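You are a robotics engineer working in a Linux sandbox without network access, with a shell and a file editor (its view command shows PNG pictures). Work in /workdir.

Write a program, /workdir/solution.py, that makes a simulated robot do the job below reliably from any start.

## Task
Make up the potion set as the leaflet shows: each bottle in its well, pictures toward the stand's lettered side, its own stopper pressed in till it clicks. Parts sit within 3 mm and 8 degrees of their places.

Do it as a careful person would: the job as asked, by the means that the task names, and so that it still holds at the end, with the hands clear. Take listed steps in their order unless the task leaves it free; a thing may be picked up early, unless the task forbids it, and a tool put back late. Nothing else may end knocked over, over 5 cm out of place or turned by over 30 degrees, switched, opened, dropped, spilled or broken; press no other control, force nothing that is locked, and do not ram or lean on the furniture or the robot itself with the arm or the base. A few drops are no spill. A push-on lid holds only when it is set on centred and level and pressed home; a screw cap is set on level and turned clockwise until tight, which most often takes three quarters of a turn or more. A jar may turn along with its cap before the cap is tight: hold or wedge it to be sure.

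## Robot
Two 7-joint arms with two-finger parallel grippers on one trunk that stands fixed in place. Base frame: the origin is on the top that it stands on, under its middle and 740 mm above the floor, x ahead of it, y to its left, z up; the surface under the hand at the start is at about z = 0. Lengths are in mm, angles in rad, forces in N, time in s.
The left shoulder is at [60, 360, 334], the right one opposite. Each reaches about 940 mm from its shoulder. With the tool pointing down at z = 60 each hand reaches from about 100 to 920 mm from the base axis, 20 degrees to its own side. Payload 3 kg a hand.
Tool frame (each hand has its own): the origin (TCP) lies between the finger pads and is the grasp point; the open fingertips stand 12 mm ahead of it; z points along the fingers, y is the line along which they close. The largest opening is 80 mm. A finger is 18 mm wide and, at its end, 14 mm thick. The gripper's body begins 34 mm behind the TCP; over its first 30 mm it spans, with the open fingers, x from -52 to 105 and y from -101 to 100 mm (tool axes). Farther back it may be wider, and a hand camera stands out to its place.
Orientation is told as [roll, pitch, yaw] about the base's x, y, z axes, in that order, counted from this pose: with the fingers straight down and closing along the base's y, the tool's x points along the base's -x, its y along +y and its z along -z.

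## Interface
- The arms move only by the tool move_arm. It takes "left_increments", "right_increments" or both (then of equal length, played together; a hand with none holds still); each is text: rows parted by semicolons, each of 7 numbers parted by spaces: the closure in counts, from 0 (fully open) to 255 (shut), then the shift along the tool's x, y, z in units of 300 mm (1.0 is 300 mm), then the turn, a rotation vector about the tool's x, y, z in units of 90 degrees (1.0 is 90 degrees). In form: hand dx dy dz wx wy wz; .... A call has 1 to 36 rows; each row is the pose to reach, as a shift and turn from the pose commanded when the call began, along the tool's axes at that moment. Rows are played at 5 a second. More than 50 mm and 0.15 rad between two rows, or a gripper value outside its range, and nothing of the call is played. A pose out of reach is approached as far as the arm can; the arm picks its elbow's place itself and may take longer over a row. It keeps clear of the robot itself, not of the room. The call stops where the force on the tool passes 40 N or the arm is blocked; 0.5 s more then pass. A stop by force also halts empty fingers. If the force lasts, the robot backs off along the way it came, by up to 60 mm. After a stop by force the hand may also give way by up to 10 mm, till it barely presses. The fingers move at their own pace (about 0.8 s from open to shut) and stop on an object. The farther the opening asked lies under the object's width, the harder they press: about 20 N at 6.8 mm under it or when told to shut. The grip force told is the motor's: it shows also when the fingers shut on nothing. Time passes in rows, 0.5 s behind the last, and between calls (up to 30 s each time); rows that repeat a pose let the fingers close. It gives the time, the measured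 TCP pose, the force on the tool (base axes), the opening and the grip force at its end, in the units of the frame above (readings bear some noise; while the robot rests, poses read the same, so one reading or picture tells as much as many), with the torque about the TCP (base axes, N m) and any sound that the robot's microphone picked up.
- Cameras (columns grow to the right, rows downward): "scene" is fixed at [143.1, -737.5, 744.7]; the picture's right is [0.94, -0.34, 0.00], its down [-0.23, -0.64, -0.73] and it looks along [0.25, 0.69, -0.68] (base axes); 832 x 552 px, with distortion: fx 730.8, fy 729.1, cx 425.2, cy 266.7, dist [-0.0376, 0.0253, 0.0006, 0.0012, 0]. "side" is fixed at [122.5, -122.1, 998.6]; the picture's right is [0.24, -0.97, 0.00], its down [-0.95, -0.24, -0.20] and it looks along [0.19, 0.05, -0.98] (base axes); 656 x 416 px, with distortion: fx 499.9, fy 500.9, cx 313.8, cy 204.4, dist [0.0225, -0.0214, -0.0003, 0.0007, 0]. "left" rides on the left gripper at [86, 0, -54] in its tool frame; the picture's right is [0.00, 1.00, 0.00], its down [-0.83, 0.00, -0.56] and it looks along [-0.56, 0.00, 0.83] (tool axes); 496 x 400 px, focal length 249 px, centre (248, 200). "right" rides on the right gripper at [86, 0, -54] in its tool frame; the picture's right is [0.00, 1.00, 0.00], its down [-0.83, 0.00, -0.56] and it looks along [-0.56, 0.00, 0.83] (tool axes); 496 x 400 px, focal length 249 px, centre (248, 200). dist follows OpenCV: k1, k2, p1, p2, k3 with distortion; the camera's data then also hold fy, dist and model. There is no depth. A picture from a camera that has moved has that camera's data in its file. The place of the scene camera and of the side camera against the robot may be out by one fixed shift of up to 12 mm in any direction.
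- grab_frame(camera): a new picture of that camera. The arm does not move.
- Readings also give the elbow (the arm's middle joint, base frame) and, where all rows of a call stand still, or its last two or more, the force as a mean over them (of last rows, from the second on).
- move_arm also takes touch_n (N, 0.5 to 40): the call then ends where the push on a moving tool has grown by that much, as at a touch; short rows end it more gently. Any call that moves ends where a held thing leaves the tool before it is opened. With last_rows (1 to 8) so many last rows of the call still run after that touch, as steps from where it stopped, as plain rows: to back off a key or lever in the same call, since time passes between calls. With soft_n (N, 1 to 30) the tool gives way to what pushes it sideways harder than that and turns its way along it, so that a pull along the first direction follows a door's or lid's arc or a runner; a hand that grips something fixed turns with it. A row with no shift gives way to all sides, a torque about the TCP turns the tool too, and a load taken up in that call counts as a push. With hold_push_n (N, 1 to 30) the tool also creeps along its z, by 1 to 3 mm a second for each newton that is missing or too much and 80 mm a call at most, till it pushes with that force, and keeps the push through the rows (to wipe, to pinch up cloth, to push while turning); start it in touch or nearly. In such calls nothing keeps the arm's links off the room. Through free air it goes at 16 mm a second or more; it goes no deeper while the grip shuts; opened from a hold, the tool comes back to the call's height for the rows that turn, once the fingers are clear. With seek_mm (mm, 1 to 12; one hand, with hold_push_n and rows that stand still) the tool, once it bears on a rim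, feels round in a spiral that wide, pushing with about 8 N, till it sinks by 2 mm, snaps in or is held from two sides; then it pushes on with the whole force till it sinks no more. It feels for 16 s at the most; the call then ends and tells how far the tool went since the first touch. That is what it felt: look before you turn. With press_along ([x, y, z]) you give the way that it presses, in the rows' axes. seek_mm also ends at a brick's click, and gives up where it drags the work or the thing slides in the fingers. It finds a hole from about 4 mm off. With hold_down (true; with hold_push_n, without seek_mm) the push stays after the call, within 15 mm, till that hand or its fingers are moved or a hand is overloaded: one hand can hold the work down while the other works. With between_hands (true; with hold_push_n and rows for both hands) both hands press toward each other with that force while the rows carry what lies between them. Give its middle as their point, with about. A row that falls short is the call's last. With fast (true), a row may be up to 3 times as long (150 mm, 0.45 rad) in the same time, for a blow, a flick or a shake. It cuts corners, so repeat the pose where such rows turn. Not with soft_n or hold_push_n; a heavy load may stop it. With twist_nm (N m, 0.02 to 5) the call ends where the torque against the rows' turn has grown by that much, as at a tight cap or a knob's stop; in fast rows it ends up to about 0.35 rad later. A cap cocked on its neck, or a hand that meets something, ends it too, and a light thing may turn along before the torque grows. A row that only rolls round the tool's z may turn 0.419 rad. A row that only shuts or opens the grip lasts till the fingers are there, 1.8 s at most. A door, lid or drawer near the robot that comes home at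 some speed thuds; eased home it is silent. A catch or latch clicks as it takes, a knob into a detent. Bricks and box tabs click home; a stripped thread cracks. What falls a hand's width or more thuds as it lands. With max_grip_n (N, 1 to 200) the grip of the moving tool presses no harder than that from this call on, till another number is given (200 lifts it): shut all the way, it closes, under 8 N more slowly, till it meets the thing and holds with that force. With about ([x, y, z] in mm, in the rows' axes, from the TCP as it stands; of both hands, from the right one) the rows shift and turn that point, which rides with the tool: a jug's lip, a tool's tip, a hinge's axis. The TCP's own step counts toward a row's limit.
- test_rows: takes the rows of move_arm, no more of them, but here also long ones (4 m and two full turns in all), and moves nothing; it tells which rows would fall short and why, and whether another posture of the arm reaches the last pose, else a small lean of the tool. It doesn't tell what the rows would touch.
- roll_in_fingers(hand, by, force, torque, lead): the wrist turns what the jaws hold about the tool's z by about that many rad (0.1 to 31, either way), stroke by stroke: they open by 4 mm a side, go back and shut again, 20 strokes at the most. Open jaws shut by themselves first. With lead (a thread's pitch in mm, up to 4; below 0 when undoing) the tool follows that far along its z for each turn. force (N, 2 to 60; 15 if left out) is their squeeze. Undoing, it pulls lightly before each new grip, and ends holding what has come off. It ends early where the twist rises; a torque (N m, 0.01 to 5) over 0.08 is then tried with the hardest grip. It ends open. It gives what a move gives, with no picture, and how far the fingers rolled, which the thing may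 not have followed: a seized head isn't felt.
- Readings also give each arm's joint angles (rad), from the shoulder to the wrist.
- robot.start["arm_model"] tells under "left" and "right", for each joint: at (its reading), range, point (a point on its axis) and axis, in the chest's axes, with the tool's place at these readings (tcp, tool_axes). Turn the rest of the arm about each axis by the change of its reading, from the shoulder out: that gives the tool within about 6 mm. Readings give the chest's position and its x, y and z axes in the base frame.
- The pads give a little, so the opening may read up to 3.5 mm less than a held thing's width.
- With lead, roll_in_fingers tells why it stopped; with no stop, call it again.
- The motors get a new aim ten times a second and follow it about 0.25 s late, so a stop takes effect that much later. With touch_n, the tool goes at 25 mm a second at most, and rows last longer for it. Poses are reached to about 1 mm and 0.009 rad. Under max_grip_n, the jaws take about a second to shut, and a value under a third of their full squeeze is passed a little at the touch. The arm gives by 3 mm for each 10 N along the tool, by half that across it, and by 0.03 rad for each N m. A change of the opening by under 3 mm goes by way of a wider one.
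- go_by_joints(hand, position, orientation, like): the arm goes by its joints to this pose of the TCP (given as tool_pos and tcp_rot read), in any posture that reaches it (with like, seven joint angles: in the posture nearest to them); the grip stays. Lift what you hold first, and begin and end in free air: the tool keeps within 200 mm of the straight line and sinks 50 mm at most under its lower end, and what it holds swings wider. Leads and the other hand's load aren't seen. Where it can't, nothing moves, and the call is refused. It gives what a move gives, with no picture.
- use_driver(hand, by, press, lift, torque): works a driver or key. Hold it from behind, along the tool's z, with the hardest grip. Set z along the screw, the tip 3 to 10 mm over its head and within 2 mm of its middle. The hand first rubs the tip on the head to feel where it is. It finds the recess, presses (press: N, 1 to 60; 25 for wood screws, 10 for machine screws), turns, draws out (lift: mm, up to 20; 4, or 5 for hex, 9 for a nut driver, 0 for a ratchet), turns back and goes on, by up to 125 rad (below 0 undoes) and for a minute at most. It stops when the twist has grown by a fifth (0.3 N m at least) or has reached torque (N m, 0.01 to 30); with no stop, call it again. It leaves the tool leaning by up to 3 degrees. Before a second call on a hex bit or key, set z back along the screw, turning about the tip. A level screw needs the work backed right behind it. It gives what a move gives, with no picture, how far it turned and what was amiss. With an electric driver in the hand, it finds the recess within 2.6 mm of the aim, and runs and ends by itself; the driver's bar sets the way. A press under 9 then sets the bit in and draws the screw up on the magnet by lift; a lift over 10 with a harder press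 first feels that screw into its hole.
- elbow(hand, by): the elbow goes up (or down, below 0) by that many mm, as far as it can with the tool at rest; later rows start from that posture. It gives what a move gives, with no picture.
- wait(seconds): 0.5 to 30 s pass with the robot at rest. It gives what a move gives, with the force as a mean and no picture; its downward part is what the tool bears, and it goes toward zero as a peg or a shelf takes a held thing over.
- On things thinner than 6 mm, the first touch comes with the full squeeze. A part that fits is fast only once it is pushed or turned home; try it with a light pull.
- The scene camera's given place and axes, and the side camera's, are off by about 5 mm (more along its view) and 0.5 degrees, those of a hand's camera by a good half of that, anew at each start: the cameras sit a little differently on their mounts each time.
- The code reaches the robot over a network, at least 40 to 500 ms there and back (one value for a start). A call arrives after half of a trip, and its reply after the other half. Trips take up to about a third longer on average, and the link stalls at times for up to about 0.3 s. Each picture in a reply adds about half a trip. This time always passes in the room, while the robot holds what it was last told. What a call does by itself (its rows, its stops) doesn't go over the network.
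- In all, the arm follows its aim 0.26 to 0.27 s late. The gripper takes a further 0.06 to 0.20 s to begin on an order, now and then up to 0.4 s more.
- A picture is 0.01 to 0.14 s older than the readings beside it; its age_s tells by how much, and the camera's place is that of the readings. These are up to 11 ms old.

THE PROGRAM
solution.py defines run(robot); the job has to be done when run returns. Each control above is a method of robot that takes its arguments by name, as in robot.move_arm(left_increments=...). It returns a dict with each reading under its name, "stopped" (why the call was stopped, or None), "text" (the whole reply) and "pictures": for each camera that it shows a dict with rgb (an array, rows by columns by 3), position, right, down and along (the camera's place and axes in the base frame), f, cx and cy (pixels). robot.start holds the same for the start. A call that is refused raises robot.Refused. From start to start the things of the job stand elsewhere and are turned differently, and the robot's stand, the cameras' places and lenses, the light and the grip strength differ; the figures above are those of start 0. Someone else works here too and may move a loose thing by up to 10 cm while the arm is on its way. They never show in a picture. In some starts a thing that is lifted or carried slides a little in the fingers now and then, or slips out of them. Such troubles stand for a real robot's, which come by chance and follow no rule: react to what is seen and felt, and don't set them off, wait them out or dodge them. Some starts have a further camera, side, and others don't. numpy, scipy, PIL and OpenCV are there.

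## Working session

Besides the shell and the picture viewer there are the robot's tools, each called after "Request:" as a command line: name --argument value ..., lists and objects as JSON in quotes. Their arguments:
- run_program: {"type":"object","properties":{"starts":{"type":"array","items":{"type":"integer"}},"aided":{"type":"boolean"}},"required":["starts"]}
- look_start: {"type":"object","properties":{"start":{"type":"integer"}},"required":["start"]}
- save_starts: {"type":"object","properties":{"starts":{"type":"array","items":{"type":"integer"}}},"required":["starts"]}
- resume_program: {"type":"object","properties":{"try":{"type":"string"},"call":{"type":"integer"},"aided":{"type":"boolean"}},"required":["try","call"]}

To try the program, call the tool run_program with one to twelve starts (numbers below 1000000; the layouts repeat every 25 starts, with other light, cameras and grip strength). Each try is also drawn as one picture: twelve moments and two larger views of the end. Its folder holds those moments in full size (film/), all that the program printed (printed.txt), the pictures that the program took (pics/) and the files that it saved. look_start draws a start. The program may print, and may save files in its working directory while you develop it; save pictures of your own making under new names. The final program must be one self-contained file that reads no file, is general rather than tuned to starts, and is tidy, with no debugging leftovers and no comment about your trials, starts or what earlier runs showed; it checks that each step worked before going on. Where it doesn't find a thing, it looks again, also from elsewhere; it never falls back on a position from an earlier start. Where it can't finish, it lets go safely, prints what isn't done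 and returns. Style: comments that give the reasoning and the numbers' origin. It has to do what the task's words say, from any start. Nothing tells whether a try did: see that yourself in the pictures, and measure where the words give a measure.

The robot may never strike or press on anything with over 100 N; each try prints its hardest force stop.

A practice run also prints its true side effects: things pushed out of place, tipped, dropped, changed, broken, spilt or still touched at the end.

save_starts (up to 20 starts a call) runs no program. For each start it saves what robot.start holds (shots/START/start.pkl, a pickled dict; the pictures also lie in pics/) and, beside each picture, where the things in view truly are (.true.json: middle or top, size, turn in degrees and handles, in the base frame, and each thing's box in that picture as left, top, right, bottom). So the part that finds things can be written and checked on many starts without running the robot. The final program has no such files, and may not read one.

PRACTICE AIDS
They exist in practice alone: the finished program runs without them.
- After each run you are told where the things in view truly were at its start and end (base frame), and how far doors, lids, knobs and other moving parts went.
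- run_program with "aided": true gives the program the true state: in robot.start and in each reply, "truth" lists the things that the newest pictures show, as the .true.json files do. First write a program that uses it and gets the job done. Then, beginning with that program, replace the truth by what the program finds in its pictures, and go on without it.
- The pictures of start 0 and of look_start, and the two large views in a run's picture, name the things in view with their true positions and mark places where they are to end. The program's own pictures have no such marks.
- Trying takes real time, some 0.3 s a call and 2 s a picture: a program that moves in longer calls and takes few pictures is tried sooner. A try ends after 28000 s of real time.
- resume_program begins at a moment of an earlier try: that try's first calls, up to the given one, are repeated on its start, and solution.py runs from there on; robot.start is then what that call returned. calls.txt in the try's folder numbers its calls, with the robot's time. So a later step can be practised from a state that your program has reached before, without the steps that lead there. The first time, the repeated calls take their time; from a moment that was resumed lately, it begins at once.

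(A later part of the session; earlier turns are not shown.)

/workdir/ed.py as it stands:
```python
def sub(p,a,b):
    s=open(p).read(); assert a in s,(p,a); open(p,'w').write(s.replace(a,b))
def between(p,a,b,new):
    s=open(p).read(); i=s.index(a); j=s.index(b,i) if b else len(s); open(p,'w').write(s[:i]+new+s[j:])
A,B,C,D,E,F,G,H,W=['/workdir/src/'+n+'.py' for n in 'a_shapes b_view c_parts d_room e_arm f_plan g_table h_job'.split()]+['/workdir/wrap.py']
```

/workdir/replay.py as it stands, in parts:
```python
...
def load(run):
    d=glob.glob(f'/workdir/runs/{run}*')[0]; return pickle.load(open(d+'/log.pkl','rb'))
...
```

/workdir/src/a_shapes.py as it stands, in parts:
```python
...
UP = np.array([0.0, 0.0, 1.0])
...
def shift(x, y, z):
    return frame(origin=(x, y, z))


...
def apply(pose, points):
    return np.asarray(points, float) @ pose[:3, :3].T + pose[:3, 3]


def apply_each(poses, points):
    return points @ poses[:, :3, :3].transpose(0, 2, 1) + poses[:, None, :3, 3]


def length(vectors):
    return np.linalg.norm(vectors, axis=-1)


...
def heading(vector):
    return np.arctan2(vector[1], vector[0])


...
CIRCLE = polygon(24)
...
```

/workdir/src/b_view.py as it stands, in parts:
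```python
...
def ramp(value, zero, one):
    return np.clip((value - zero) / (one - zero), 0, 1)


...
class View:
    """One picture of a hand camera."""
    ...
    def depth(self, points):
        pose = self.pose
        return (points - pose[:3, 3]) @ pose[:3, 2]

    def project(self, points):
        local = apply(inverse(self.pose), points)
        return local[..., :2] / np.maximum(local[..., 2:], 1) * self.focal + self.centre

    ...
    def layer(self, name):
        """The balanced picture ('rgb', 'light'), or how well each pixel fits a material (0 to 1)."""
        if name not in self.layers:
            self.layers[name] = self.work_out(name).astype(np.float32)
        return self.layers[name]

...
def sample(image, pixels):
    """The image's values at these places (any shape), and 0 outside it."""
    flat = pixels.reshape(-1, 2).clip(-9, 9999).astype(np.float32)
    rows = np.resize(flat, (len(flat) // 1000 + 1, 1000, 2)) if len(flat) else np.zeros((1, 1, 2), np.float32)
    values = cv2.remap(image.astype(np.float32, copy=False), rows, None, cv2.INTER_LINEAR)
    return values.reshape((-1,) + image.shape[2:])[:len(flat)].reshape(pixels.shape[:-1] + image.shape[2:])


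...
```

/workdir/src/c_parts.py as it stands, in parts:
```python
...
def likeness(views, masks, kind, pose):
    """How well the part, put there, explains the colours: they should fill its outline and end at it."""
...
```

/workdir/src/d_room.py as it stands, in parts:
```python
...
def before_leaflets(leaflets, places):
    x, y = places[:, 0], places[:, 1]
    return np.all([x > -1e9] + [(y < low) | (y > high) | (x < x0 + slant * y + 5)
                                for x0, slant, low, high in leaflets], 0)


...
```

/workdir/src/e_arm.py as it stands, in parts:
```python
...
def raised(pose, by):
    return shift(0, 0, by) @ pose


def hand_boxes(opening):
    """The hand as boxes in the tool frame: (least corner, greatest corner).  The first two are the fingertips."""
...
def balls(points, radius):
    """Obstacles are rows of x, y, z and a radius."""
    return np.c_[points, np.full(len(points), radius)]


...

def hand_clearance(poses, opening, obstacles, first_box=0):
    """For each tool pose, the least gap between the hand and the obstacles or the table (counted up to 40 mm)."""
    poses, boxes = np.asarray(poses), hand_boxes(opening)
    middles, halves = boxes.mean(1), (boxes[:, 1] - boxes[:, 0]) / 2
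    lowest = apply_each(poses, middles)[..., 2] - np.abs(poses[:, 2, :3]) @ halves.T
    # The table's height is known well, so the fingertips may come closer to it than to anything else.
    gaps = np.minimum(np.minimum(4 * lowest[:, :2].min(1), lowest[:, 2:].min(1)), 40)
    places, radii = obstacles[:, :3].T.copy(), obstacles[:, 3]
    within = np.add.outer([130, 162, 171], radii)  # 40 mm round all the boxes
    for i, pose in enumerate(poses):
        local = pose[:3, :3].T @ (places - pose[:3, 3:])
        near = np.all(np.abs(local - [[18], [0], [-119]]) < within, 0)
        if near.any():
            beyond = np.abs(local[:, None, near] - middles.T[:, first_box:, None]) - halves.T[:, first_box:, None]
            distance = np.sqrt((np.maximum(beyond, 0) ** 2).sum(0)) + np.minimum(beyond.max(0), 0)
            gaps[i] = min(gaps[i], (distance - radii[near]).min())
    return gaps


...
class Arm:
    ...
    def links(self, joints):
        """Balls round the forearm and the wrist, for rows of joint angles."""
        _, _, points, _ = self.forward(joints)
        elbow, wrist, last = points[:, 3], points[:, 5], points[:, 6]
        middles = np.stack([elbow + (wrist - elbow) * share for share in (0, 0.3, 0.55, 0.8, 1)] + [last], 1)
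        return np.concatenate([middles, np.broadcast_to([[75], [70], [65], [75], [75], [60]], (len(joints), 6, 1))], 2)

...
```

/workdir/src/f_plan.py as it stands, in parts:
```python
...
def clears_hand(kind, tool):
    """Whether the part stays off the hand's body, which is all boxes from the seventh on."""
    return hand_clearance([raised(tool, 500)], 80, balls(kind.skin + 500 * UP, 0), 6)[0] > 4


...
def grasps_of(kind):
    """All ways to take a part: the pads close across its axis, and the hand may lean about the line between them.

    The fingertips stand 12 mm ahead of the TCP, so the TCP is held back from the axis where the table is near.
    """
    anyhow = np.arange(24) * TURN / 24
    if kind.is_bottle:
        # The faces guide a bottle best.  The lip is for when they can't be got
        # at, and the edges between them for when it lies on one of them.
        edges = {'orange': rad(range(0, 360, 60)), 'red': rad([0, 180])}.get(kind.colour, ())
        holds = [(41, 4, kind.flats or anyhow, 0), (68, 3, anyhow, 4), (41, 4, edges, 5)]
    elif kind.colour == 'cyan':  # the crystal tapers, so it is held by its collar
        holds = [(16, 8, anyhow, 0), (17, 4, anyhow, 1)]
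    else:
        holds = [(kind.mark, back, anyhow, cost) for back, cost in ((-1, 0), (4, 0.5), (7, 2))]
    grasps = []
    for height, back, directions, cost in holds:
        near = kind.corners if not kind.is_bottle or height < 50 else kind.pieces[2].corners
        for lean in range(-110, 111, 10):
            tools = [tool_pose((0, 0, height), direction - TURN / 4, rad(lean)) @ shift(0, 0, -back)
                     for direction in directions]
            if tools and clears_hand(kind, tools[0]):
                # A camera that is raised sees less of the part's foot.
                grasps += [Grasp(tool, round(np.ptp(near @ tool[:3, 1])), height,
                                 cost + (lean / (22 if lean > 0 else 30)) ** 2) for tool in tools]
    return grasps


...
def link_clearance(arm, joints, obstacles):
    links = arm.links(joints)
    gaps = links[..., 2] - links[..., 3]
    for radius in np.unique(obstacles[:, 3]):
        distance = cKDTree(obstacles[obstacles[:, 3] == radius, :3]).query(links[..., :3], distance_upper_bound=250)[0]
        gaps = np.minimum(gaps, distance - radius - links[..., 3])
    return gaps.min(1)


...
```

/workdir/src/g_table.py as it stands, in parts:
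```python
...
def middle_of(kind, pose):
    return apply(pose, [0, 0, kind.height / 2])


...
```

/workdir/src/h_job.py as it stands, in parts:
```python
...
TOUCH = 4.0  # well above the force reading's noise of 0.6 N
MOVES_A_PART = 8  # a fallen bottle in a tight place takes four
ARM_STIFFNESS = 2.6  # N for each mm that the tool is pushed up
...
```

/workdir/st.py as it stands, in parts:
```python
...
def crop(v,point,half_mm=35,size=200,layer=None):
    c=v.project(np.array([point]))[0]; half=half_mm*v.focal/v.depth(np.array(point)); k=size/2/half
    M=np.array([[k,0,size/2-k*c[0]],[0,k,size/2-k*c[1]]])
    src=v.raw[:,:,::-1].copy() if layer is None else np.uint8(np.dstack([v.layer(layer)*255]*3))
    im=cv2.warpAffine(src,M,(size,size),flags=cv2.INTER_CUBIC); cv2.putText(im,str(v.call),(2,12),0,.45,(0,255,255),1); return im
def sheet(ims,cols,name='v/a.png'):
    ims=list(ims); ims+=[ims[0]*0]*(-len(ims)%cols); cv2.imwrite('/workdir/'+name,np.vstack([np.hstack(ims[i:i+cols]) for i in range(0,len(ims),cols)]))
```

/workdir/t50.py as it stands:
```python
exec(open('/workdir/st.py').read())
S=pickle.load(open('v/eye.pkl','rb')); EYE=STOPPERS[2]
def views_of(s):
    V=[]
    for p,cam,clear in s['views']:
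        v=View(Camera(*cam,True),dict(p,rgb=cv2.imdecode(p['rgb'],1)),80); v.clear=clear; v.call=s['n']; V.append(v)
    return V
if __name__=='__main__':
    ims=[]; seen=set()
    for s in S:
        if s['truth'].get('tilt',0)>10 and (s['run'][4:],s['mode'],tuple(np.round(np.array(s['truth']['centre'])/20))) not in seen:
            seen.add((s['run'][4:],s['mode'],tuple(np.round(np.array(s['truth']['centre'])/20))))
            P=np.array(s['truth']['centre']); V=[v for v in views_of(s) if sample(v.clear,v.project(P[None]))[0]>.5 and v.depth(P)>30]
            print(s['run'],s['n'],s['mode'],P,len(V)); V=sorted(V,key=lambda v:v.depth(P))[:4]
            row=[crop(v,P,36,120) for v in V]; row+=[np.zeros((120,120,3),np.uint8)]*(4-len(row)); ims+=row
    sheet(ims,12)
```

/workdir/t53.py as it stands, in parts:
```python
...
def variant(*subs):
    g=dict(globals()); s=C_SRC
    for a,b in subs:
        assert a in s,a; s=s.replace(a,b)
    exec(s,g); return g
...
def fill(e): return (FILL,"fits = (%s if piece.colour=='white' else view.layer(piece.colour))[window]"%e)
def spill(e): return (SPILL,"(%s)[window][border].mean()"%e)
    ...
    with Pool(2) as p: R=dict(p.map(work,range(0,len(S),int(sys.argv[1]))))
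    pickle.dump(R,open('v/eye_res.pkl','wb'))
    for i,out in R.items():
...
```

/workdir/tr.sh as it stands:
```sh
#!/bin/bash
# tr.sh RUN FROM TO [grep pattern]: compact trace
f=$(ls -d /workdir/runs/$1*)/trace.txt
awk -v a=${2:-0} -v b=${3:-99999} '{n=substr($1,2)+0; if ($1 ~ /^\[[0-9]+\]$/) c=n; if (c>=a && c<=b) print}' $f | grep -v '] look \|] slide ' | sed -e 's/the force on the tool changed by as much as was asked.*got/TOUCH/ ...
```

```bash
cd /workdir && python3 - <<'E'
from ed import *
sub(E,'''def hand_clearance(poses, opening, obstacles, first_box=0):
    """For each tool pose, the least gap between the hand and the obstacles or the table (counted up to 40 mm)."""
    poses, boxes = np.asarray(poses), hand_boxes(opening)
    middles, halves = boxes.mean(1), (boxes[:, 1] - boxes[:, 0]) / 2
    lowest = apply_each(poses, middles)[..., 2] - np.abs(poses[:, 2, :3]) @ halves.T
    # The table's height is known well, so the fingertips may come closer to it than to anything else.
    gaps = np.minimum(np.minimum(4 * lowest[:, :2].min(1), lowest[:, 2:].min(1)), 40)
''','''def to_fence(middles, halves):
    """The gap between boxes or balls and the bounds of the arms' space: the table, and 240 mm beside the arms' bases.

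    The room beyond is not looked at, and may have a lamp or a wall.
    """
    return (np.minimum(middles - [-260, -600, 0], [900, 680, 2000] - middles) - halves).min(-1)


def hand_clearance(poses, opening, obstacles, first_box=0):
    """For each tool pose, the least gap between the hand and the obstacles or the table (counted up to 40 mm)."""
    poses, boxes = np.asarray(poses), hand_boxes(opening)
    middles, halves = boxes.mean(1), (boxes[:, 1] - boxes[:, 0]) / 2
    gaps = to_fence(apply_each(poses, middles), halves @ np.abs(poses[:, :3, :3]).transpose(0, 2, 1))
    # The table's height is known well, so the fingertips may come closer to it than to anything else.
    gaps = np.minimum(np.minimum(4 * gaps[:, :2].min(1), gaps[:, 2:].min(1)), 40)
''')
sub(F,'''    gaps = links[..., 2] - links[..., 3]
''','''    gaps = to_fence(links[..., :3], links[..., 3:])
''')
sub(F,'''    return hand_clearance([raised(tool, 500)], 80, balls(kind.skin + 500 * UP, 0), 6)[0] > 4''',
'''    midair = shift(300, 0, 500)
    return hand_clearance([midair @ tool], 80, balls(apply(midair, kind.skin), 0), 6)[0] > 4''')
sub(F,'''        # The faces guide a bottle best.  The lip is for when they can't be got
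        # at, and the edges between them for when it lies on one of them.''','''        # The faces guide a bottle best.  The lip, from which a short slide drops it, is for
        # when they can't be got at, and the edges between them for when it lies on one of them.''')
sub(F,"(68, 3, anyhow, 4)","(68, 3, anyhow, 7)")
sub(H,"MOVES_A_PART = 8  # a fallen bottle in a tight place takes four","MOVES_A_PART = 16  # a bottle that falls in a tight place takes four or five, and that may happen more than once")
E
W=170 ./tr.sh 024_start117 1228 1262 '.' | head -50
```

```text
[1228] joints [ 0.64 -0.34 0.05 2.69 0.02 0.79 -0.02] [0.632, -0.342, 0.065, 2.697, 0.035, 0.78, -0.028] t 2263.4 None
[1229] joints [-0.29 -0.88 0.02 2.19 0.02 1.83 -1.07] [-0.271, -0.88, 0.012, 2.192, 0.01, 1.827, -1.061] t 2265.9 None
[1230] joints [ 0.56 -0.34 0.14 2.69 0.07 0.79 -0.05] [0.552, -0.344, 0.148, 2.695, 0.072, 0.787, -0.058] t 2268.3 None
[1233] move left 26 {} t 2275.3 [199.7, -252.0, 110.9] [-0.003, -0.367, 2.794] F [-0.1, 0.3, 0.8] w 49.9 0.1 ['hardest press of base, trunk or arm so far: 61 N', 'stops s
[1234] search_part eyeball stopper [215.85 -99.15 11.24] yaw 162.2 tilt 88.9 score 0.20
[1234] search_propped eyeball stopper None score 0.00
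[1237] move left 31 {} t 2287.1 [155.0, -134.0, 113.3] [-0.004, -0.365, -0.434] F [-0.1, -0.1, -0.1] w 49.9 0.1 ['hardest press of base, trunk or arm so far: 61 N', 'stop
[1238] search_part eyeball stopper [217.29 12.29 10.42] yaw 110.9 tilt 88.2 score 0.18
[1238] search_propped eyeball stopper None score 0.00
[1241] move left 16 {} t 2297.5 [261.9, 62.7, 114.9] [-0.003, -0.365, -1.401] F [0.4, 0.7, 0.1] w 49.9 0.0 ['hardest press of base, trunk or arm so far: 61 N', 'stops so 
[1242] search_part eyeball stopper [210.43 11.99 9.6 ] yaw 87.9 tilt 86.9 score 0.29
[1242] search_propped eyeball stopper [210.13 12.22 8.95] yaw 83.0 tilt 85.5 score 0.29
[1242] == bring eyeball stopper {'aside': False}
[1245] move left 12 {} t 2305.4 [261.8, 62.7, 114.9] [-0.003, -0.365, -1.401] F [0.7, 0.3, -0.1] w 49.9 0.0 ['hardest press of base, trunk or arm so far: 61 N', 'stops so
[1245] SETBACK the left arm stopped: stopped in row 1 (left hand): the arm was blocked (arm near the robot's body); the commanded pose is now the measured one
[1245] >> back_off
[1246] move left 2 {} t 2306.6 [261.1, 62.5, 131.0] [-0.002, -0.365, -1.401] F [0.4, 0.6, 0.3] w 49.9 0.1 ['hardest press of base, trunk or arm so far: 61 N', 'stops so f
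[1246] >> survey
[1249] move left 12 {} t 2310.5 [360.7, 109.9, 238.9] [0.002, -0.002, -0.703] F [-0.2, 0.4, 0.8] w 49.9 0.0 ['hardest press of base, trunk or arm so far: 61 N', 'stops so
[1250] joints [ 0.56 -0.34 0.14 2.69 0.07 0.79 -0.05] [0.55, -0.346, 0.15, 2.695, 0.07, 0.789, -0.058] t 2313.2 None
[1253] move left 8 {} t 2316.2 [388.7, 270.2, 326.2] [0.002, -0.003, 0.003] F [0.6, -0.9, -0.1] w 80.0 0.0 ['hardest press of base, trunk or arm so far: 61 N', 'stops so 
[1257] move left 9 {} t 2319.9 [381.9, 70.5, 325.8] [-0.002, 0.003, -0.004] F [0.4, -0.7, 0.4] w 80.0 0.1 ['hardest press of base, trunk or arm so far: 61 N', 'stops so f
[1261] move left 8 {} t 2323.3 [303.6, 27.7, 247.3] [0.001, 0.601, 0.005] F [-0.7, 0.0, 0.1] w 80.0 0.0 ['hardest press of base, trunk or arm so far: 61 N', 'stops so far
```

```bash
cat /tmp/bash_jobs.1000/8d85051be02b/stdout | sed 's/_start/_/' ; tail -3 /tmp/bash_jobs.1000/8d85051be02b/stderr
```

```text
0 016_1 75 s 0 A 0.24 e  1 f0.10 | B 0.53 e  1 f0.19 | C 0.45 e  1 f0.16
1 016_1 324 f 0 A 0.48 e128 f0.48 | B 0.56 e  0 f0.28 | C 0.48 e  0 f0.27
2 016_1 328 f 0 A 0.35 e  1 f0.14 | B 0.58 e  1 f0.20 | C 0.51 e  1 f0.19
3 016_2 67 s 0 A 0.52 e  0 f0.12 | B 0.61 e  0 f0.14 | C 0.59 e  0 f0.12
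4 016_3 67 s 0 A 0.31 e  1 f0.14 | B 0.51 e  1 f0.18 | C 0.45 e  1 f0.13
5 017_16 67 s 89 A 0.27 e  1 f0.09 | B 0.41 e  1 f0.18 | C 0.38 e  1 f0.15
6 017_16 263 f 89 A 0.35 e  1 f0.23 | B 0.39 e  1 f0.47 | C 0.36 e  1 f0.32
7 017_16 267 f 89 A 0.44 e  1 f0.35 | B 0.48 e  0 f0.21 | C 0.45 e  1 f0.22
8 017_16 275 f 89 A 0.47 e  1 f0.43 | B 0.49 e  1 f0.27 | C 0.46 e  1 f0.22
9 017_16 311 s 89 A 0.36 e  1 f0.06 | B 0.41 e  1 f0.16 | C 0.37 e  1 f0.11
10 017_16 323 f 89 A 0.17 e  6 f0.13 | B 0.40 e  1 f0.23 | C 0.33 e  1 f0.20
11 017_16 331 f 89 A 0.32 e  1 f0.29 | B 0.52 e  1 f0.23 | C 0.44 e  1 f0.19
12 017_16 367 s 89 A 0.36 e  1 f0.06 | B 0.40 e  1 f0.14 | C 0.37 e  1 f0.12
13 017_16 375 f 89 A 0.31 e  1 f0.28 | B 0.44 e  1 f0.18 | C 0.40 e  1 f0.16
14 017_16 379 f 89 A 0.40 e  1 f0.45 | B 0.46 e  1 f0.24 | C 0.43 e  1 f0.14
15 017_16 383 f 89 A 0.40 e  1 f0.42 | B 0.47 e  1 f0.24 | C 0.44 e  1 f0.13
16 017_16 423 s 89 A 0.36 e  1 f0.07 | B 0.41 e  1 f0.13 | C 0.37 e  1 f0.12
17 017_16 484 s 89 A 0.35 e  1 f0.07 | B 0.40 e  2 f0.13 | C 0.36 e  2 f0.12
18 017_16 492 f 89 A 0.12 e 34 f0.27 | B 0.36 e  1 f0.36 | C 0.31 e  1 f0.38
19 017_16 500 f 89 A 0.33 e  0 f0.50 | B 0.49 e  0 f0.23 | C 0.43 e  0 f0.21
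20 017_16 536 s 89 A 0.36 e  1 f0.11 | B 0.41 e  1 f0.16 | C 0.36 e  1 f0.14
21 017_16 544 f 89 A 0.31 e  1 f0.27 | B 0.46 e  1 f0.18 | C 0.42 e  1 f0.26
22 017_16 548 f 89 A 0.41 e  1 f0.46 | B 0.48 e  0 f0.20 | C 0.44 e  0 f0.26
23 017_16 592 s 89 A 0.35 e  1 f0.06 | B 0.41 e  1 f0.17 | C 0.36 e  1 f0.13
24 017_18 67 s 0 A 0.33 e  1 f0.16 | B 0.45 e  1 f0.14 | C 0.42 e  1 f0.11
25 017_18 140 s 0 A 0.37 e  1 f0.06 | B 0.45 e  1 f0.16 | C 0.42 e  1 f0.11
26 017_21 66 s 0 A 0.54 e  2 f0.14 | B 0.66 e  2 f0.16 | C 0.63 e  2 f0.14
27 017_23 67 s 0 A 0.38 e  1 f0.11 | B 0.57 e  1 f0.23 | C 0.51 e  1 f0.19
28 017_23 238 s 0 A 0.36 e  1 f0.04 | B 0.52 e  1 f0.19 | C 0.47 e  1 f0.19
29 017_9 67 s 0 A 0.34 e  1 f0.11 | B 0.50 e  1 f0.19 | C 0.45 e  1 f0.16
30 020_16 74 s 89 A 0.28 e  0 f0.10 | B 0.41 e  0 f0.17 | C 0.37 e  0 f0.13
31 020_16 82 f 89 A 0.33 e  1 f0.39 | B 0.29 e146 f0.29 | C 0.21 e146 f0.21
32 020_16 86 f 89 A 0.35 e  1 f0.30 | B 0.26 e  1 f0.18 | C 0.25 e  1 f0.28
33 020_16 90 f 89 A 0.34 e  1 f0.36 | B 0.32 e  1 f0.36 | C 0.45 e108 f0.45
34 020_16 118 f 89 A 0.46 e  0 f0.09 | B 0.53 e  0 f0.22 | C 0.50 e  0 f0.24
35 020_16 122 f 89 A 0.40 e  0 f0.14 | B 0.47 e146 f0.47 | C 0.47 e  0 f0.41
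36 020_16 126 f 89 A 0.41 e  0 f0.14 | B 0.54 e  0 f0.23 | C 0.50 e  0 f0.25
37 020_18 74 s 0 A 0.25 e  1 f0.13 | B 0.45 e  1 f0.15 | C 0.41 e  1 f0.11
38 020_18 306 s 0 A 0.39 e  1 f0.06 | B 0.48 e  1 f0.17 | C 0.45 e  1 f0.13
39 020_18 487 f 0 A 0.51 e  0 f0.12 | B 0.64 e  0 f0.34 | C 0.60 e  0 f0.27
40 020_23 74 s 0 A 0.37 e  1 f0.11 | B 0.57 e  1 f0.23 | C 0.51 e  1 f0.19
41 022_18 74 s 0 A 0.25 e  1 f0.12 | B 0.44 e  1 f0.14 | C 0.40 e  1 f0.11
42 022_18 421 s 0 A 0.34 e  1 f0.06 | B 0.42 e  1 f0.16 | C 0.39 e  1 f0.12
43 022_23 74 s 0 A 0.36 e  1 f0.12 | B 0.55 e  1 f0.23 | C 0.50 e  1 f0.19
44 022_23 342 s 0 A 0.33 e  1 f0.05 | B 0.51 e  1 f0.19 | C 0.45 e  1 f0.18
45 023_10 74 s 0 A 0.39 e  1 f0.16 | B 0.57 e  1 f0.12 | C 0.51 e  1 f0.08
46 023_10 447 s 0 A 0.28 e  0 f0.13 | B 0.46 e  0 f0.18 | C 0.40 e  0 f0.13
47 023_4 74 s 0 A 0.34 e  1 f0.11 | B 0.58 e  1 f0.15 | C 0.51 e  1 f0.14
48 023_5 74 s 0 A 0.48 e  0 f0.14 | B 0.63 e  0 f0.21 | C 0.58 e  0 f0.17
49 023_5 174 s 0 A 0.47 e  0 f0.08 | B 0.57 e  0 f0.22 | C 0.53 e  0 f0.17
50 023_6 74 s 0 A 0.33 e  1 f0.23 | B 0.60 e  1 f0.19 | C 0.52 e  1 f0.11
51 023_7 74 s 0 A 0.31 e  1 f0.14 | B 0.54 e  1 f0.13 | C 0.50 e  1 f0.09
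52 023_8 74 s 0 A 0.24 e  1 f0.20 | B 0.57 e  1 f0.20 | C 0.48 e  1 f0.11
53 023_8 242 f 0 A 0.51 e  1 f0.02 | B 0.62 e  1 f0.15 | C 0.60 e  1 f0.23
54 024_111 74 s 0 A 0.06 e301 f0.06 | B 0.50 e  1 f0.17 | C 0.42 e  1 f0.14
55 024_111 258 s 0 A 0.05 e347 f0.05 | B 0.44 e  1 f0.19 | C 0.37 e  1 f0.14
56 024_112 74 s 0 A 0.19 e  1 f0.08 | B 0.49 e  1 f0.17 | C 0.44 e  1 f0.14
57 024_112 286 f 0 A 0.43 e  1 f0.13 | B 0.67 e  1 f0.46 | C 0.61 e  1 f0.32
58 024_113 78 s 0 A 0.25 e  1 f0.15 | B 0.47 e  1 f0.14 | C 0.43 e  1 f0.09
59 024_113 173 s 0 A 0.39 e  1 f0.06 | B 0.49 e  1 f0.19 | C 0.46 e  1 f0.15
60 024_114 74 s 0 A 0.12 e277 f0.12 | B 0.45 e  0 f0.10 | C 0.42 e  0 f0.06
61 024_114 222 s 0 A 0.33 e  0 f0.11 | B 0.41 e  0 f0.16 | C 0.38 e  0 f0.15
62 024_115 74 s 0 A 0.39 e  1 f0.20 | B 0.54 e  1 f0.26 | C 0.50 e  1 f0.18
63 024_115 295 s 0 A 0.40 e  1 f0.14 | B 0.48 e  1 f0.09 | C 0.45 e  1 f0.06
64 024_117 74 s 0 A 0.42 e  1 f0.11 | B 0.57 e  1 f0.19 | C 0.52 e  1 f0.15
65 024_117 277 s 89 A 0.06 e236 f0.06 | B 0.19 e224 f0.19 | C 0.14 e213 f0.14
66 024_117 485 f 89 A 0.17 e344 f0.17 | B 0.28 e389 f0.28 | C 0.28 e358 f0.28
67 024_117 579 s 89 A 0.35 e 14 f0.06 | B 0.19 e 19 f0.17 | C 0.26 e  4 f0.15
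68 024_117 707 s 89 A 0.34 e  7 f0.05 | B 0.20 e 21 f0.17 | C 0.14 e 21 f0.14
69 024_117 721 f 89 A 0.41 e335 f0.41 | B 0.11 e348 f0.11 | C 0.11 e348 f0.11
70 024_117 784 s 89 A 0.32 e 12 f0.05 | B 0.19 e 23 f0.20 | C 0.14 e 23 f0.14
71 024_117 856 s 89 A 0.05 e242 f0.05 | B 0.16 e214 f0.16 | C 0.14 e206 f0.14
72 024_117 878 f 89 A 0.35 e347 f0.35 | B 0.08 e377 f0.08 | C 0.04 e346 f0.04
73 024_117 967 s 89 A 0.05 e239 f0.05 | B 0.16 e213 f0.16 | C 0.13 e214 f0.13
74 024_117 1061 s 89 A 0.06 e305 f0.06 | B 0.21 e221 f0.21 | C 0.13 e214 f0.13
75 024_117 1073 f 89 A 0.48 e451 f0.48 | B 0.11 e408 f0.11 | C 0.08 e397 f0.08
76 024_117 1135 s 89 A 0.30 e 10 f0.05 | B 0.28 e  7 f0.17 | C 0.21 e  7 f0.14
77 024_117 1155 f 89 A 0.43 e  1 f0.20 | B 0.40 e 11 f0.21 | C 0.44 e  2 f0.21
78 024_117 1167 f 89 A 0.49 e  1 f0.21 | B 0.37 e 16 f0.20 | C 0.28 e 16 f0.17
79 024_117 1171 f 89 A 0.54 e  1 f0.10 | B 0.37 e 16 f0.20 | C 0.58 e  1 f0.15
80 024_117 1238 f 85 A 0.18 e  3 f0.21 | B 0.55 e  1 f0.25 | C 0.60 e  1 f0.20
81 024_117 1242 f 85 A 0.29 e  1 f0.26 | B 0.64 e  1 f0.48 | C 0.57 e  1 f0.44
82 024_117 1288 s 85 A 0.41 e  1 f0.06 | B 0.38 e 13 f0.20 | C 0.49 e  1 f0.14
83 024_117 1363 s 85 A 0.45 e  1 f0.04 | B 0.38 e 13 f0.20 | C 0.52 e  1 f0.14
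84 024_117 1371 f 85 A 0.39 e163 f0.39 | B 0.58 e  1 f0.32 | C 0.50 e  1 f0.26
85 024_117 1395 f 85 A 0.32 e  0 f0.17 | B 0.50 e  1 f0.26 | C 0.45 e  1 f0.24
real	15m0.130s
user	28m6.032s
sys	0m4.806s
```

```bash
cd /workdir && cat > t55.py <<'E'
src=open('t50.py').read().split("if __name__")[0]; exec(src)
R=pickle.load(open('v/eye_res.pkl','rb')); ims=[]
for i,k in [(6,'B'),(18,'C'),(31,'B'),(33,'C'),(35,'B'),(39,'B'),(57,'B'),(81,'B'),(84,'B'),(66,'B'),(78,'T'),(82,'T'),(32,'T'),(67,'T')]:
    s=S[i]; 
    if k=='T': P=np.array(s['truth']['centre']); print(i,'true',P)
    else: sc,P,t=R[i][k][1]; print(i,k,round(sc,2),P,round(t))
    V=[v for v in views_of(s) if sample(v.clear,v.project(P[None]))[0]>.5 and v.depth(P)>30]; V=sorted(V,key=lambda v:v.depth(P))[:4]
    row=[crop(v,P,40,150) for v in V]; row+=[np.zeros((150,150,3),np.uint8)]*(4-len(row)); cv2.putText(row[0],str(i),(100,14),0,.5,(0,255,0),1); ims+=row
sheet(ims,8)
E
python3 t55.py
```

```text
6 B 0.47 [331.11 -18.53  34.74] 124
18 C 0.38 [214.65 -51.96  27.95] 101
31 B 0.29 [101.26 -13.18  85.45] 132
33 C 0.45 [178.02  24.06  40.74] 116
35 B 0.47 [ 539.94 -273.2    42.01] 119
39 B 0.34 [206.93 -17.11  91.36] 177
57 B 0.46 [277.   -30.16  88.96] 148
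81 B 0.48 [323.86 -83.85  45.48] 86
84 B 0.32 [197.24 -88.82 102.94] 147
66 B 0.28 [ 358.45 -141.99  112.82] 46
78 true [ -17. -154.   10.]
82 true [213.  32.  11.]
32 true [210. -74.  10.]
67 true [ -17. -154.   10.]
```

View /workdir/v/a.png

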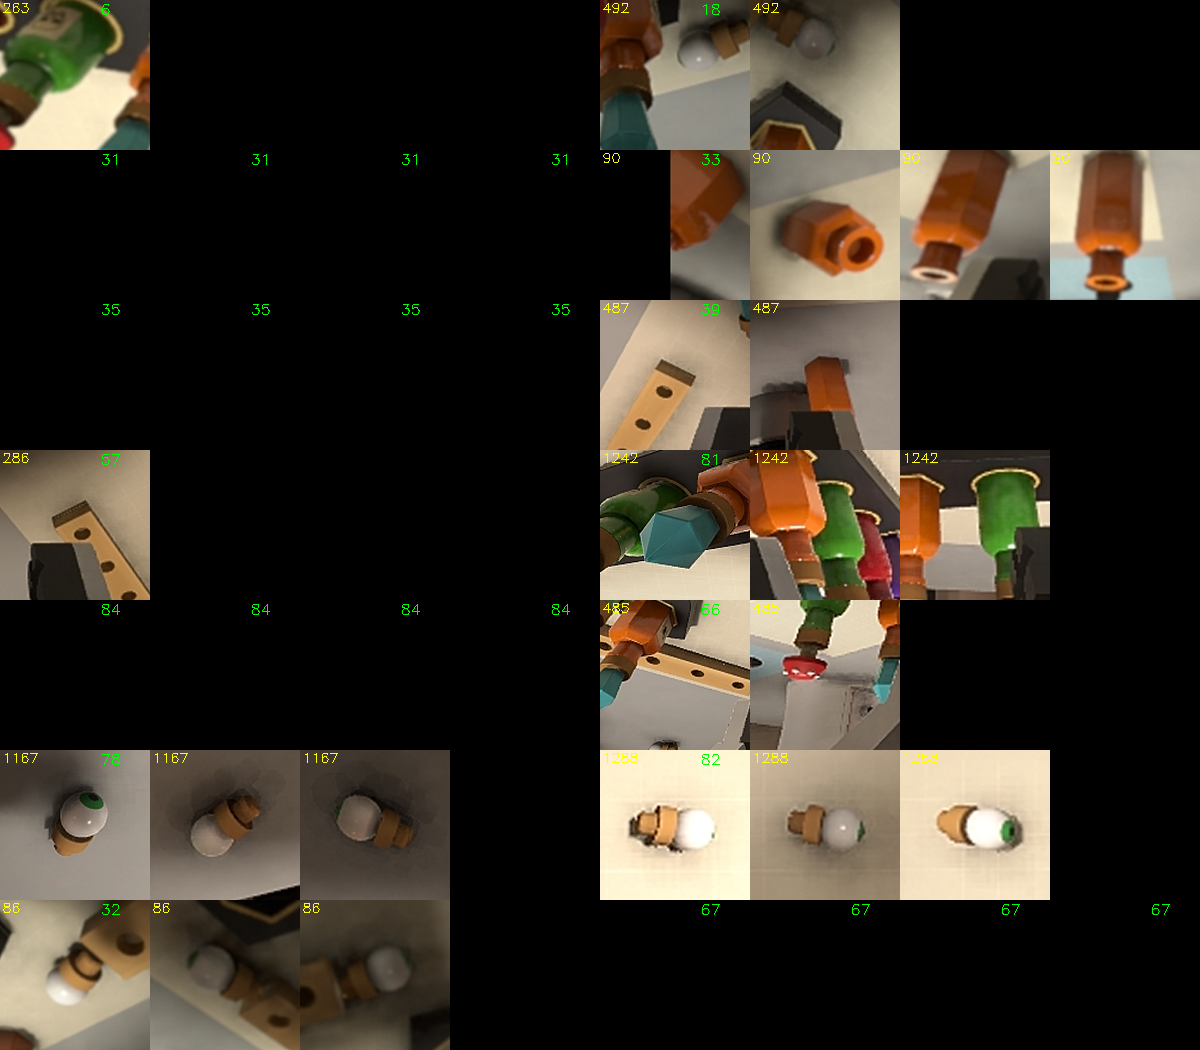

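```bash
cd /workdir && cat > t56.py <<'E'
exec(open('t53.py').read().split("V_=")[0])
_wo=View.work_out
def wo(self,name):
    if name=='odd':
        rgb=self.layer('rgb'); around=cv2.medianBlur(np.uint8(np.clip(rgb*120,0,255)),41)/120
        l=rgb.mean(2,keepdims=True)+.02; la=around.mean(2,keepdims=True)+.02
        d=np.maximum(ramp(l[...,0]/la[...,0],1.0,1.15), ramp(length(rgb/l-around/la),0.03,0.09))
        sat=np.minimum(self.layer('saturation'), np.where(self.raw.max(2) > 225, np.ptp(self.raw, axis=2) / 255, 1))
        return ramp(sat,.2,.12)*d
    if name=='mixC': return 0.6*self.layer('pale')+0.4*self.layer('white')
    if name=='mixD': return 0.4*self.layer('pale')+0.6*self.layer('white')
    if name=='mixE': return 0.3*self.layer('pale')+0.7*self.layer('odd')
    if name=='spC': return self.layer('cork')+self.layer('green')
    if name=='spD': return self.layer('cork')+0.4*self.layer('white')
    return _wo(self,name)
View.work_out=wo
V_={'C':[fill("view.layer('mixC')"),spill("view.layer('spC')")],'D':[fill("view.layer('mixD')"),spill("view.layer('spD')")],'E':[fill("view.layer('mixE')"),spill("view.layer('cork')")]}
G={k:variant(*v) for k,v in V_.items()}
def work(i):
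    s=S[i]; V=views_of(s); c=np.array(s['truth']['centre']); out={}
    ball=c+np.vstack([np.c_[CIRCLE*24,np.full(24,z)] for z in (-c[2],24)])
    for k,g in G.items():
        r=[]
        for known in (s['known'],list(s['known'])+[ball]):
            P,sc=g['search_part'](V,EYE,known,s['near'],lambda p: before_leaflets(s['leaflets'],p)&(p[:,1]>-430))
            r.append((sc,None if P is None else middle_of(EYE,P)))
        out[k]=r
    return i,out
if __name__=='__main__':
    with Pool(2) as p: R=dict(p.map(work,[0,5,6,10,18,27,31,32,33,37,54,55,56,60,62,67,68,70,76,77,78,79,80,81,82,83,85]))
    for i,out in R.items():
        s=S[i]; c=np.array(s['truth']['centre'])
        print(i,s['run'],s['n'],s['mode'][0],s['truth'].get('tilt',0),' | '.join('%s %.2f e%3.0f f%.2f'%(k,r[0][0],min(999,length(r[0][1]-c)) if r[0][1] is not None else -1,r[1][0]) for k,r in out.items()))
E
export OMP_NUM_THREADS=1 OPENBLAS_NUM_THREADS=1; time python3 t56.py | sed 's/_start/_/'
```

```text
0 016_1 75 s 0 C 0.45 e  1 f0.16 | D 0.39 e  1 f0.06 | E 0.45 e  1 f0.10
5 017_16 67 s 89 C 0.38 e  1 f0.15 | D 0.31 e  1 f0.06 | E 0.38 e  1 f0.13
6 017_16 263 f 89 C 0.36 e  1 f0.13 | D 0.34 e  1 f0.09 | E 0.35 e  1 f0.07
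10 017_16 323 f 89 C 0.33 e  1 f0.06 | D 0.22 e  1 f0.05 | E 0.33 e  1 f0.14
18 017_16 492 f 89 C 0.31 e  1 f0.06 | D 0.19 e  1 f0.05 | E 0.30 e  1 f0.16
27 017_23 67 s 0 C 0.51 e  1 f0.19 | D 0.47 e  1 f0.09 | E 0.51 e  1 f0.17
31 020_16 82 f 89 C 0.17 e  1 f0.02 | D 0.16 e  1 f0.03 | E 0.18 e  1 f0.06
32 020_16 86 f 89 C 0.25 e  1 f0.05 | D 0.23 e  1 f0.03 | E 0.25 e  1 f0.06
33 020_16 90 f 89 C 0.30 e  1 f0.06 | D 0.26 e  1 f0.05 | E 0.30 e  1 f0.06
37 020_18 74 s 0 C 0.41 e  1 f0.11 | D 0.35 e  1 f0.04 | E 0.41 e  1 f0.12
54 024_111 74 s 0 C 0.42 e  1 f0.14 | D 0.29 e  1 f0.08 | E 0.41 e  1 f0.14
55 024_111 258 s 0 C 0.37 e  1 f0.14 | D 0.24 e  1 f0.09 | E 0.35 e  1 f0.15
56 024_112 74 s 0 C 0.44 e  1 f0.14 | D 0.35 e  1 f0.08 | E 0.43 e  1 f0.14
60 024_114 74 s 0 C 0.42 e  0 f0.06 | D 0.30 e  0 f0.03 | E 0.42 e  0 f0.04
62 024_115 74 s 0 C 0.50 e  1 f0.18 | D 0.46 e  1 f0.18 | E 0.49 e  1 f0.25
67 024_117 579 s 89 C 0.26 e  4 f0.15 | D 0.23 e 17 f0.07 | E 0.22 e 17 f0.14
68 024_117 707 s 89 C 0.14 e 21 f0.14 | D 0.11 e 21 f0.09 | E 0.12 e305 f0.12
70 024_117 784 s 89 C 0.14 e 23 f0.14 | D 0.24 e  6 f0.08 | E 0.29 e 17 f0.13
76 024_117 1135 s 89 C 0.21 e  7 f0.14 | D 0.17 e  7 f0.07 | E 0.26 e  6 f0.13
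77 024_117 1155 f 89 C 0.32 e 12 f0.00 | D 0.25 e  9 f0.00 | E 0.28 e 12 f0.00
78 024_117 1167 f 89 C 0.28 e 16 f0.00 | D 0.51 e  1 f0.00 | E 0.53 e  1 f0.00
79 024_117 1171 f 89 C 0.29 e 16 f0.00 | D 0.56 e  1 f0.00 | E 0.59 e  1 f0.00
80 024_117 1238 f 85 C 0.49 e  1 f0.03 | D 0.40 e  1 f0.04 | E 0.48 e  1 f0.03
81 024_117 1242 f 85 C 0.26 e 12 f0.05 | D 0.20 e 12 f0.02 | E 0.58 e  0 f0.01
82 024_117 1288 s 85 C 0.49 e  1 f0.14 | D 0.47 e  1 f0.09 | E 0.50 e  1 f0.13
83 024_117 1363 s 85 C 0.52 e  1 f0.14 | D 0.50 e  1 f0.08 | E 0.53 e  1 f0.17
85 024_117 1395 f 85 C 0.45 e  1 f0.12 | D 0.41 e  1 f0.07 | E 0.43 e  0 f0.07
real	3m10.949s
user	5m56.099s
sys	0m2.409s
```

```bash
cd /workdir && cat > t57.py <<'E'
exec(open('t56.py').read().split("V_=")[0]+"V_="+open('t56.py').read().split("V_=")[1].split("def work")[0])
g=variant(*V_['C'],("    # The middle of a lying part's","    print('lying',[(middle_of(kind,p).round(),round(np.degrees(heading(p[:,2]))),round(s_,2)) for s_,p in sorted(guesses[True],key=score_of,reverse=True)[:6]])\n    # The middle of a lying part's"),
 ("    if last is not None and","    print('climbed',[(middle_of(kind,p).round(),round(np.degrees(heading(p[:,2]))),round(likeness(views,masks,kind,p),2)) for p in poses[len(standing):]])\n    if last is not None and"),
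 ("            if not fallen:\n","            print(fallen,place)\n            if not fallen:\n"))
for i in (77,78,81):
    s=S[i]; print(i,s['truth'])
    P,sc=g['search_part'](views_of(s),EYE,s['known'],s['near']); print(middle_of(EYE,P),np.degrees(heading(P[:,2])),sc)
    P,sc=G['C']['search_propped'](views_of(s),EYE,s['known'],s['near']); print('propped',middle_of(EYE,P),np.degrees(heading(P[:,2])),sc)
E
python3 t57.py
```

```text
Traceback (most recent call last):
  File "/workdir/t57.py", line 2, in <module>
    g=variant(*V_['C'],("    # The middle of a lying part's","    print('lying',[(middle_of(kind,p).round(),round(np.degrees(heading(p[:,2]))),round(s_,2)) for s_,p in sorted(guesses[True],key=score_of,reverse=True)[:6]])\n    # The middle of a lying part's"),
               ^^
NameError: name 'V_' is not defined
```

```bash
cd /workdir && sed -i '1s/.*/exec(open("t56.py").read().split("def work(i)")[0])/' t57.py && python3 t57.py
```

```text
77 {'name': 'eyeball stopper', 'centre': [-17.0, -154.0, 10.0], 'size': [23.0, 23.0, 39.0], 'yaw': -150.0, 'tilt': 89, 'foot_top_z': [-5.0, 26.0]}
True [ -12. -164.]
lying [(array([ -15., -170.,   11.]), -120, np.float64(0.39)), (array([ -18., -167.,   11.]), -150, np.float64(0.38)), (array([ -19., -164.,   11.]), 180, np.float64(0.34))]
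climbed [(array([ -18., -168.,   11.]), -126, np.float64(0.44)), (array([ -19., -166.,   11.]), -150, np.float64(0.45)), (array([ -20., -164.,   11.]), -151, np.float64(0.45))]
[ -17.78 -166.05   11.12] -141.67068538444929 0.3172610962999304
propped [ -15.87 -152.87   11.61] 126.50558678289549 0.4364495456550461
78 {'name': 'eyeball stopper', 'centre': [-17.0, -154.0, 10.0], 'size': [23.0, 23.0, 39.0], 'yaw': -150.0, 'tilt': 89, 'foot_top_z': [-5.0, 26.0]}
False [ -48. -128.]
True [ -12. -164.]
lying [(array([ -15., -170.,   11.]), -120, np.float64(0.4)), (array([ -12., -171.,   11.]), -90, np.float64(0.34)), (array([ -18., -167.,   11.]), -150, np.float64(0.31))]
climbed [(array([ -17., -169.,   11.]), -120, np.float64(0.41)), (array([ -13., -170.,   11.]), -107, np.float64(0.39)), (array([ -20., -167.,   11.]), -139, np.float64(0.38))]
[ -16.61 -170.27   10.82] -111.08401798984104 0.2806163041376216
propped [  24.63 -148.01   71.4 ] -93.72907617614027 0.1573827936177693
81 {'name': 'eyeball stopper', 'centre': [213.0, 32.0, 11.0], 'size': [23.0, 23.0, 39.0], 'yaw': 176.0, 'tilt': 85, 'foot_top_z': [-7.0, 29.0]}
False [220.  72.]
True [212.  16.]
True [216. -68.]
lying [(array([205.,  16.,  11.]), 180, np.float64(0.3)), (array([218.,  13.,  11.]), -30, np.float64(0.29)), (array([206.,  13.,  11.]), -150, np.float64(0.29)), (array([223., -68.,  11.]), 0, np.float64(-0.17)), (array([222., -65.,  11.]), 30, np.float64(-0.21)), (array([222., -71.,  11.]), -30, np.float64(-0.21))]
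climbed [(array([203.,  24.,  11.]), 174, np.float64(0.41)), (array([220.,  17.,  11.]), -24, np.float64(0.35)), (array([203.,  20.,  11.]), -173, np.float64(0.4)), (array([231., -43.,  11.]), 0, np.float64(0.11))]
[202.35  26.21  10.99] 172.5876855030243 0.26117577019736793
propped [213.23  31.93  10.51] 81.08789474865344 0.5681097535640552
```

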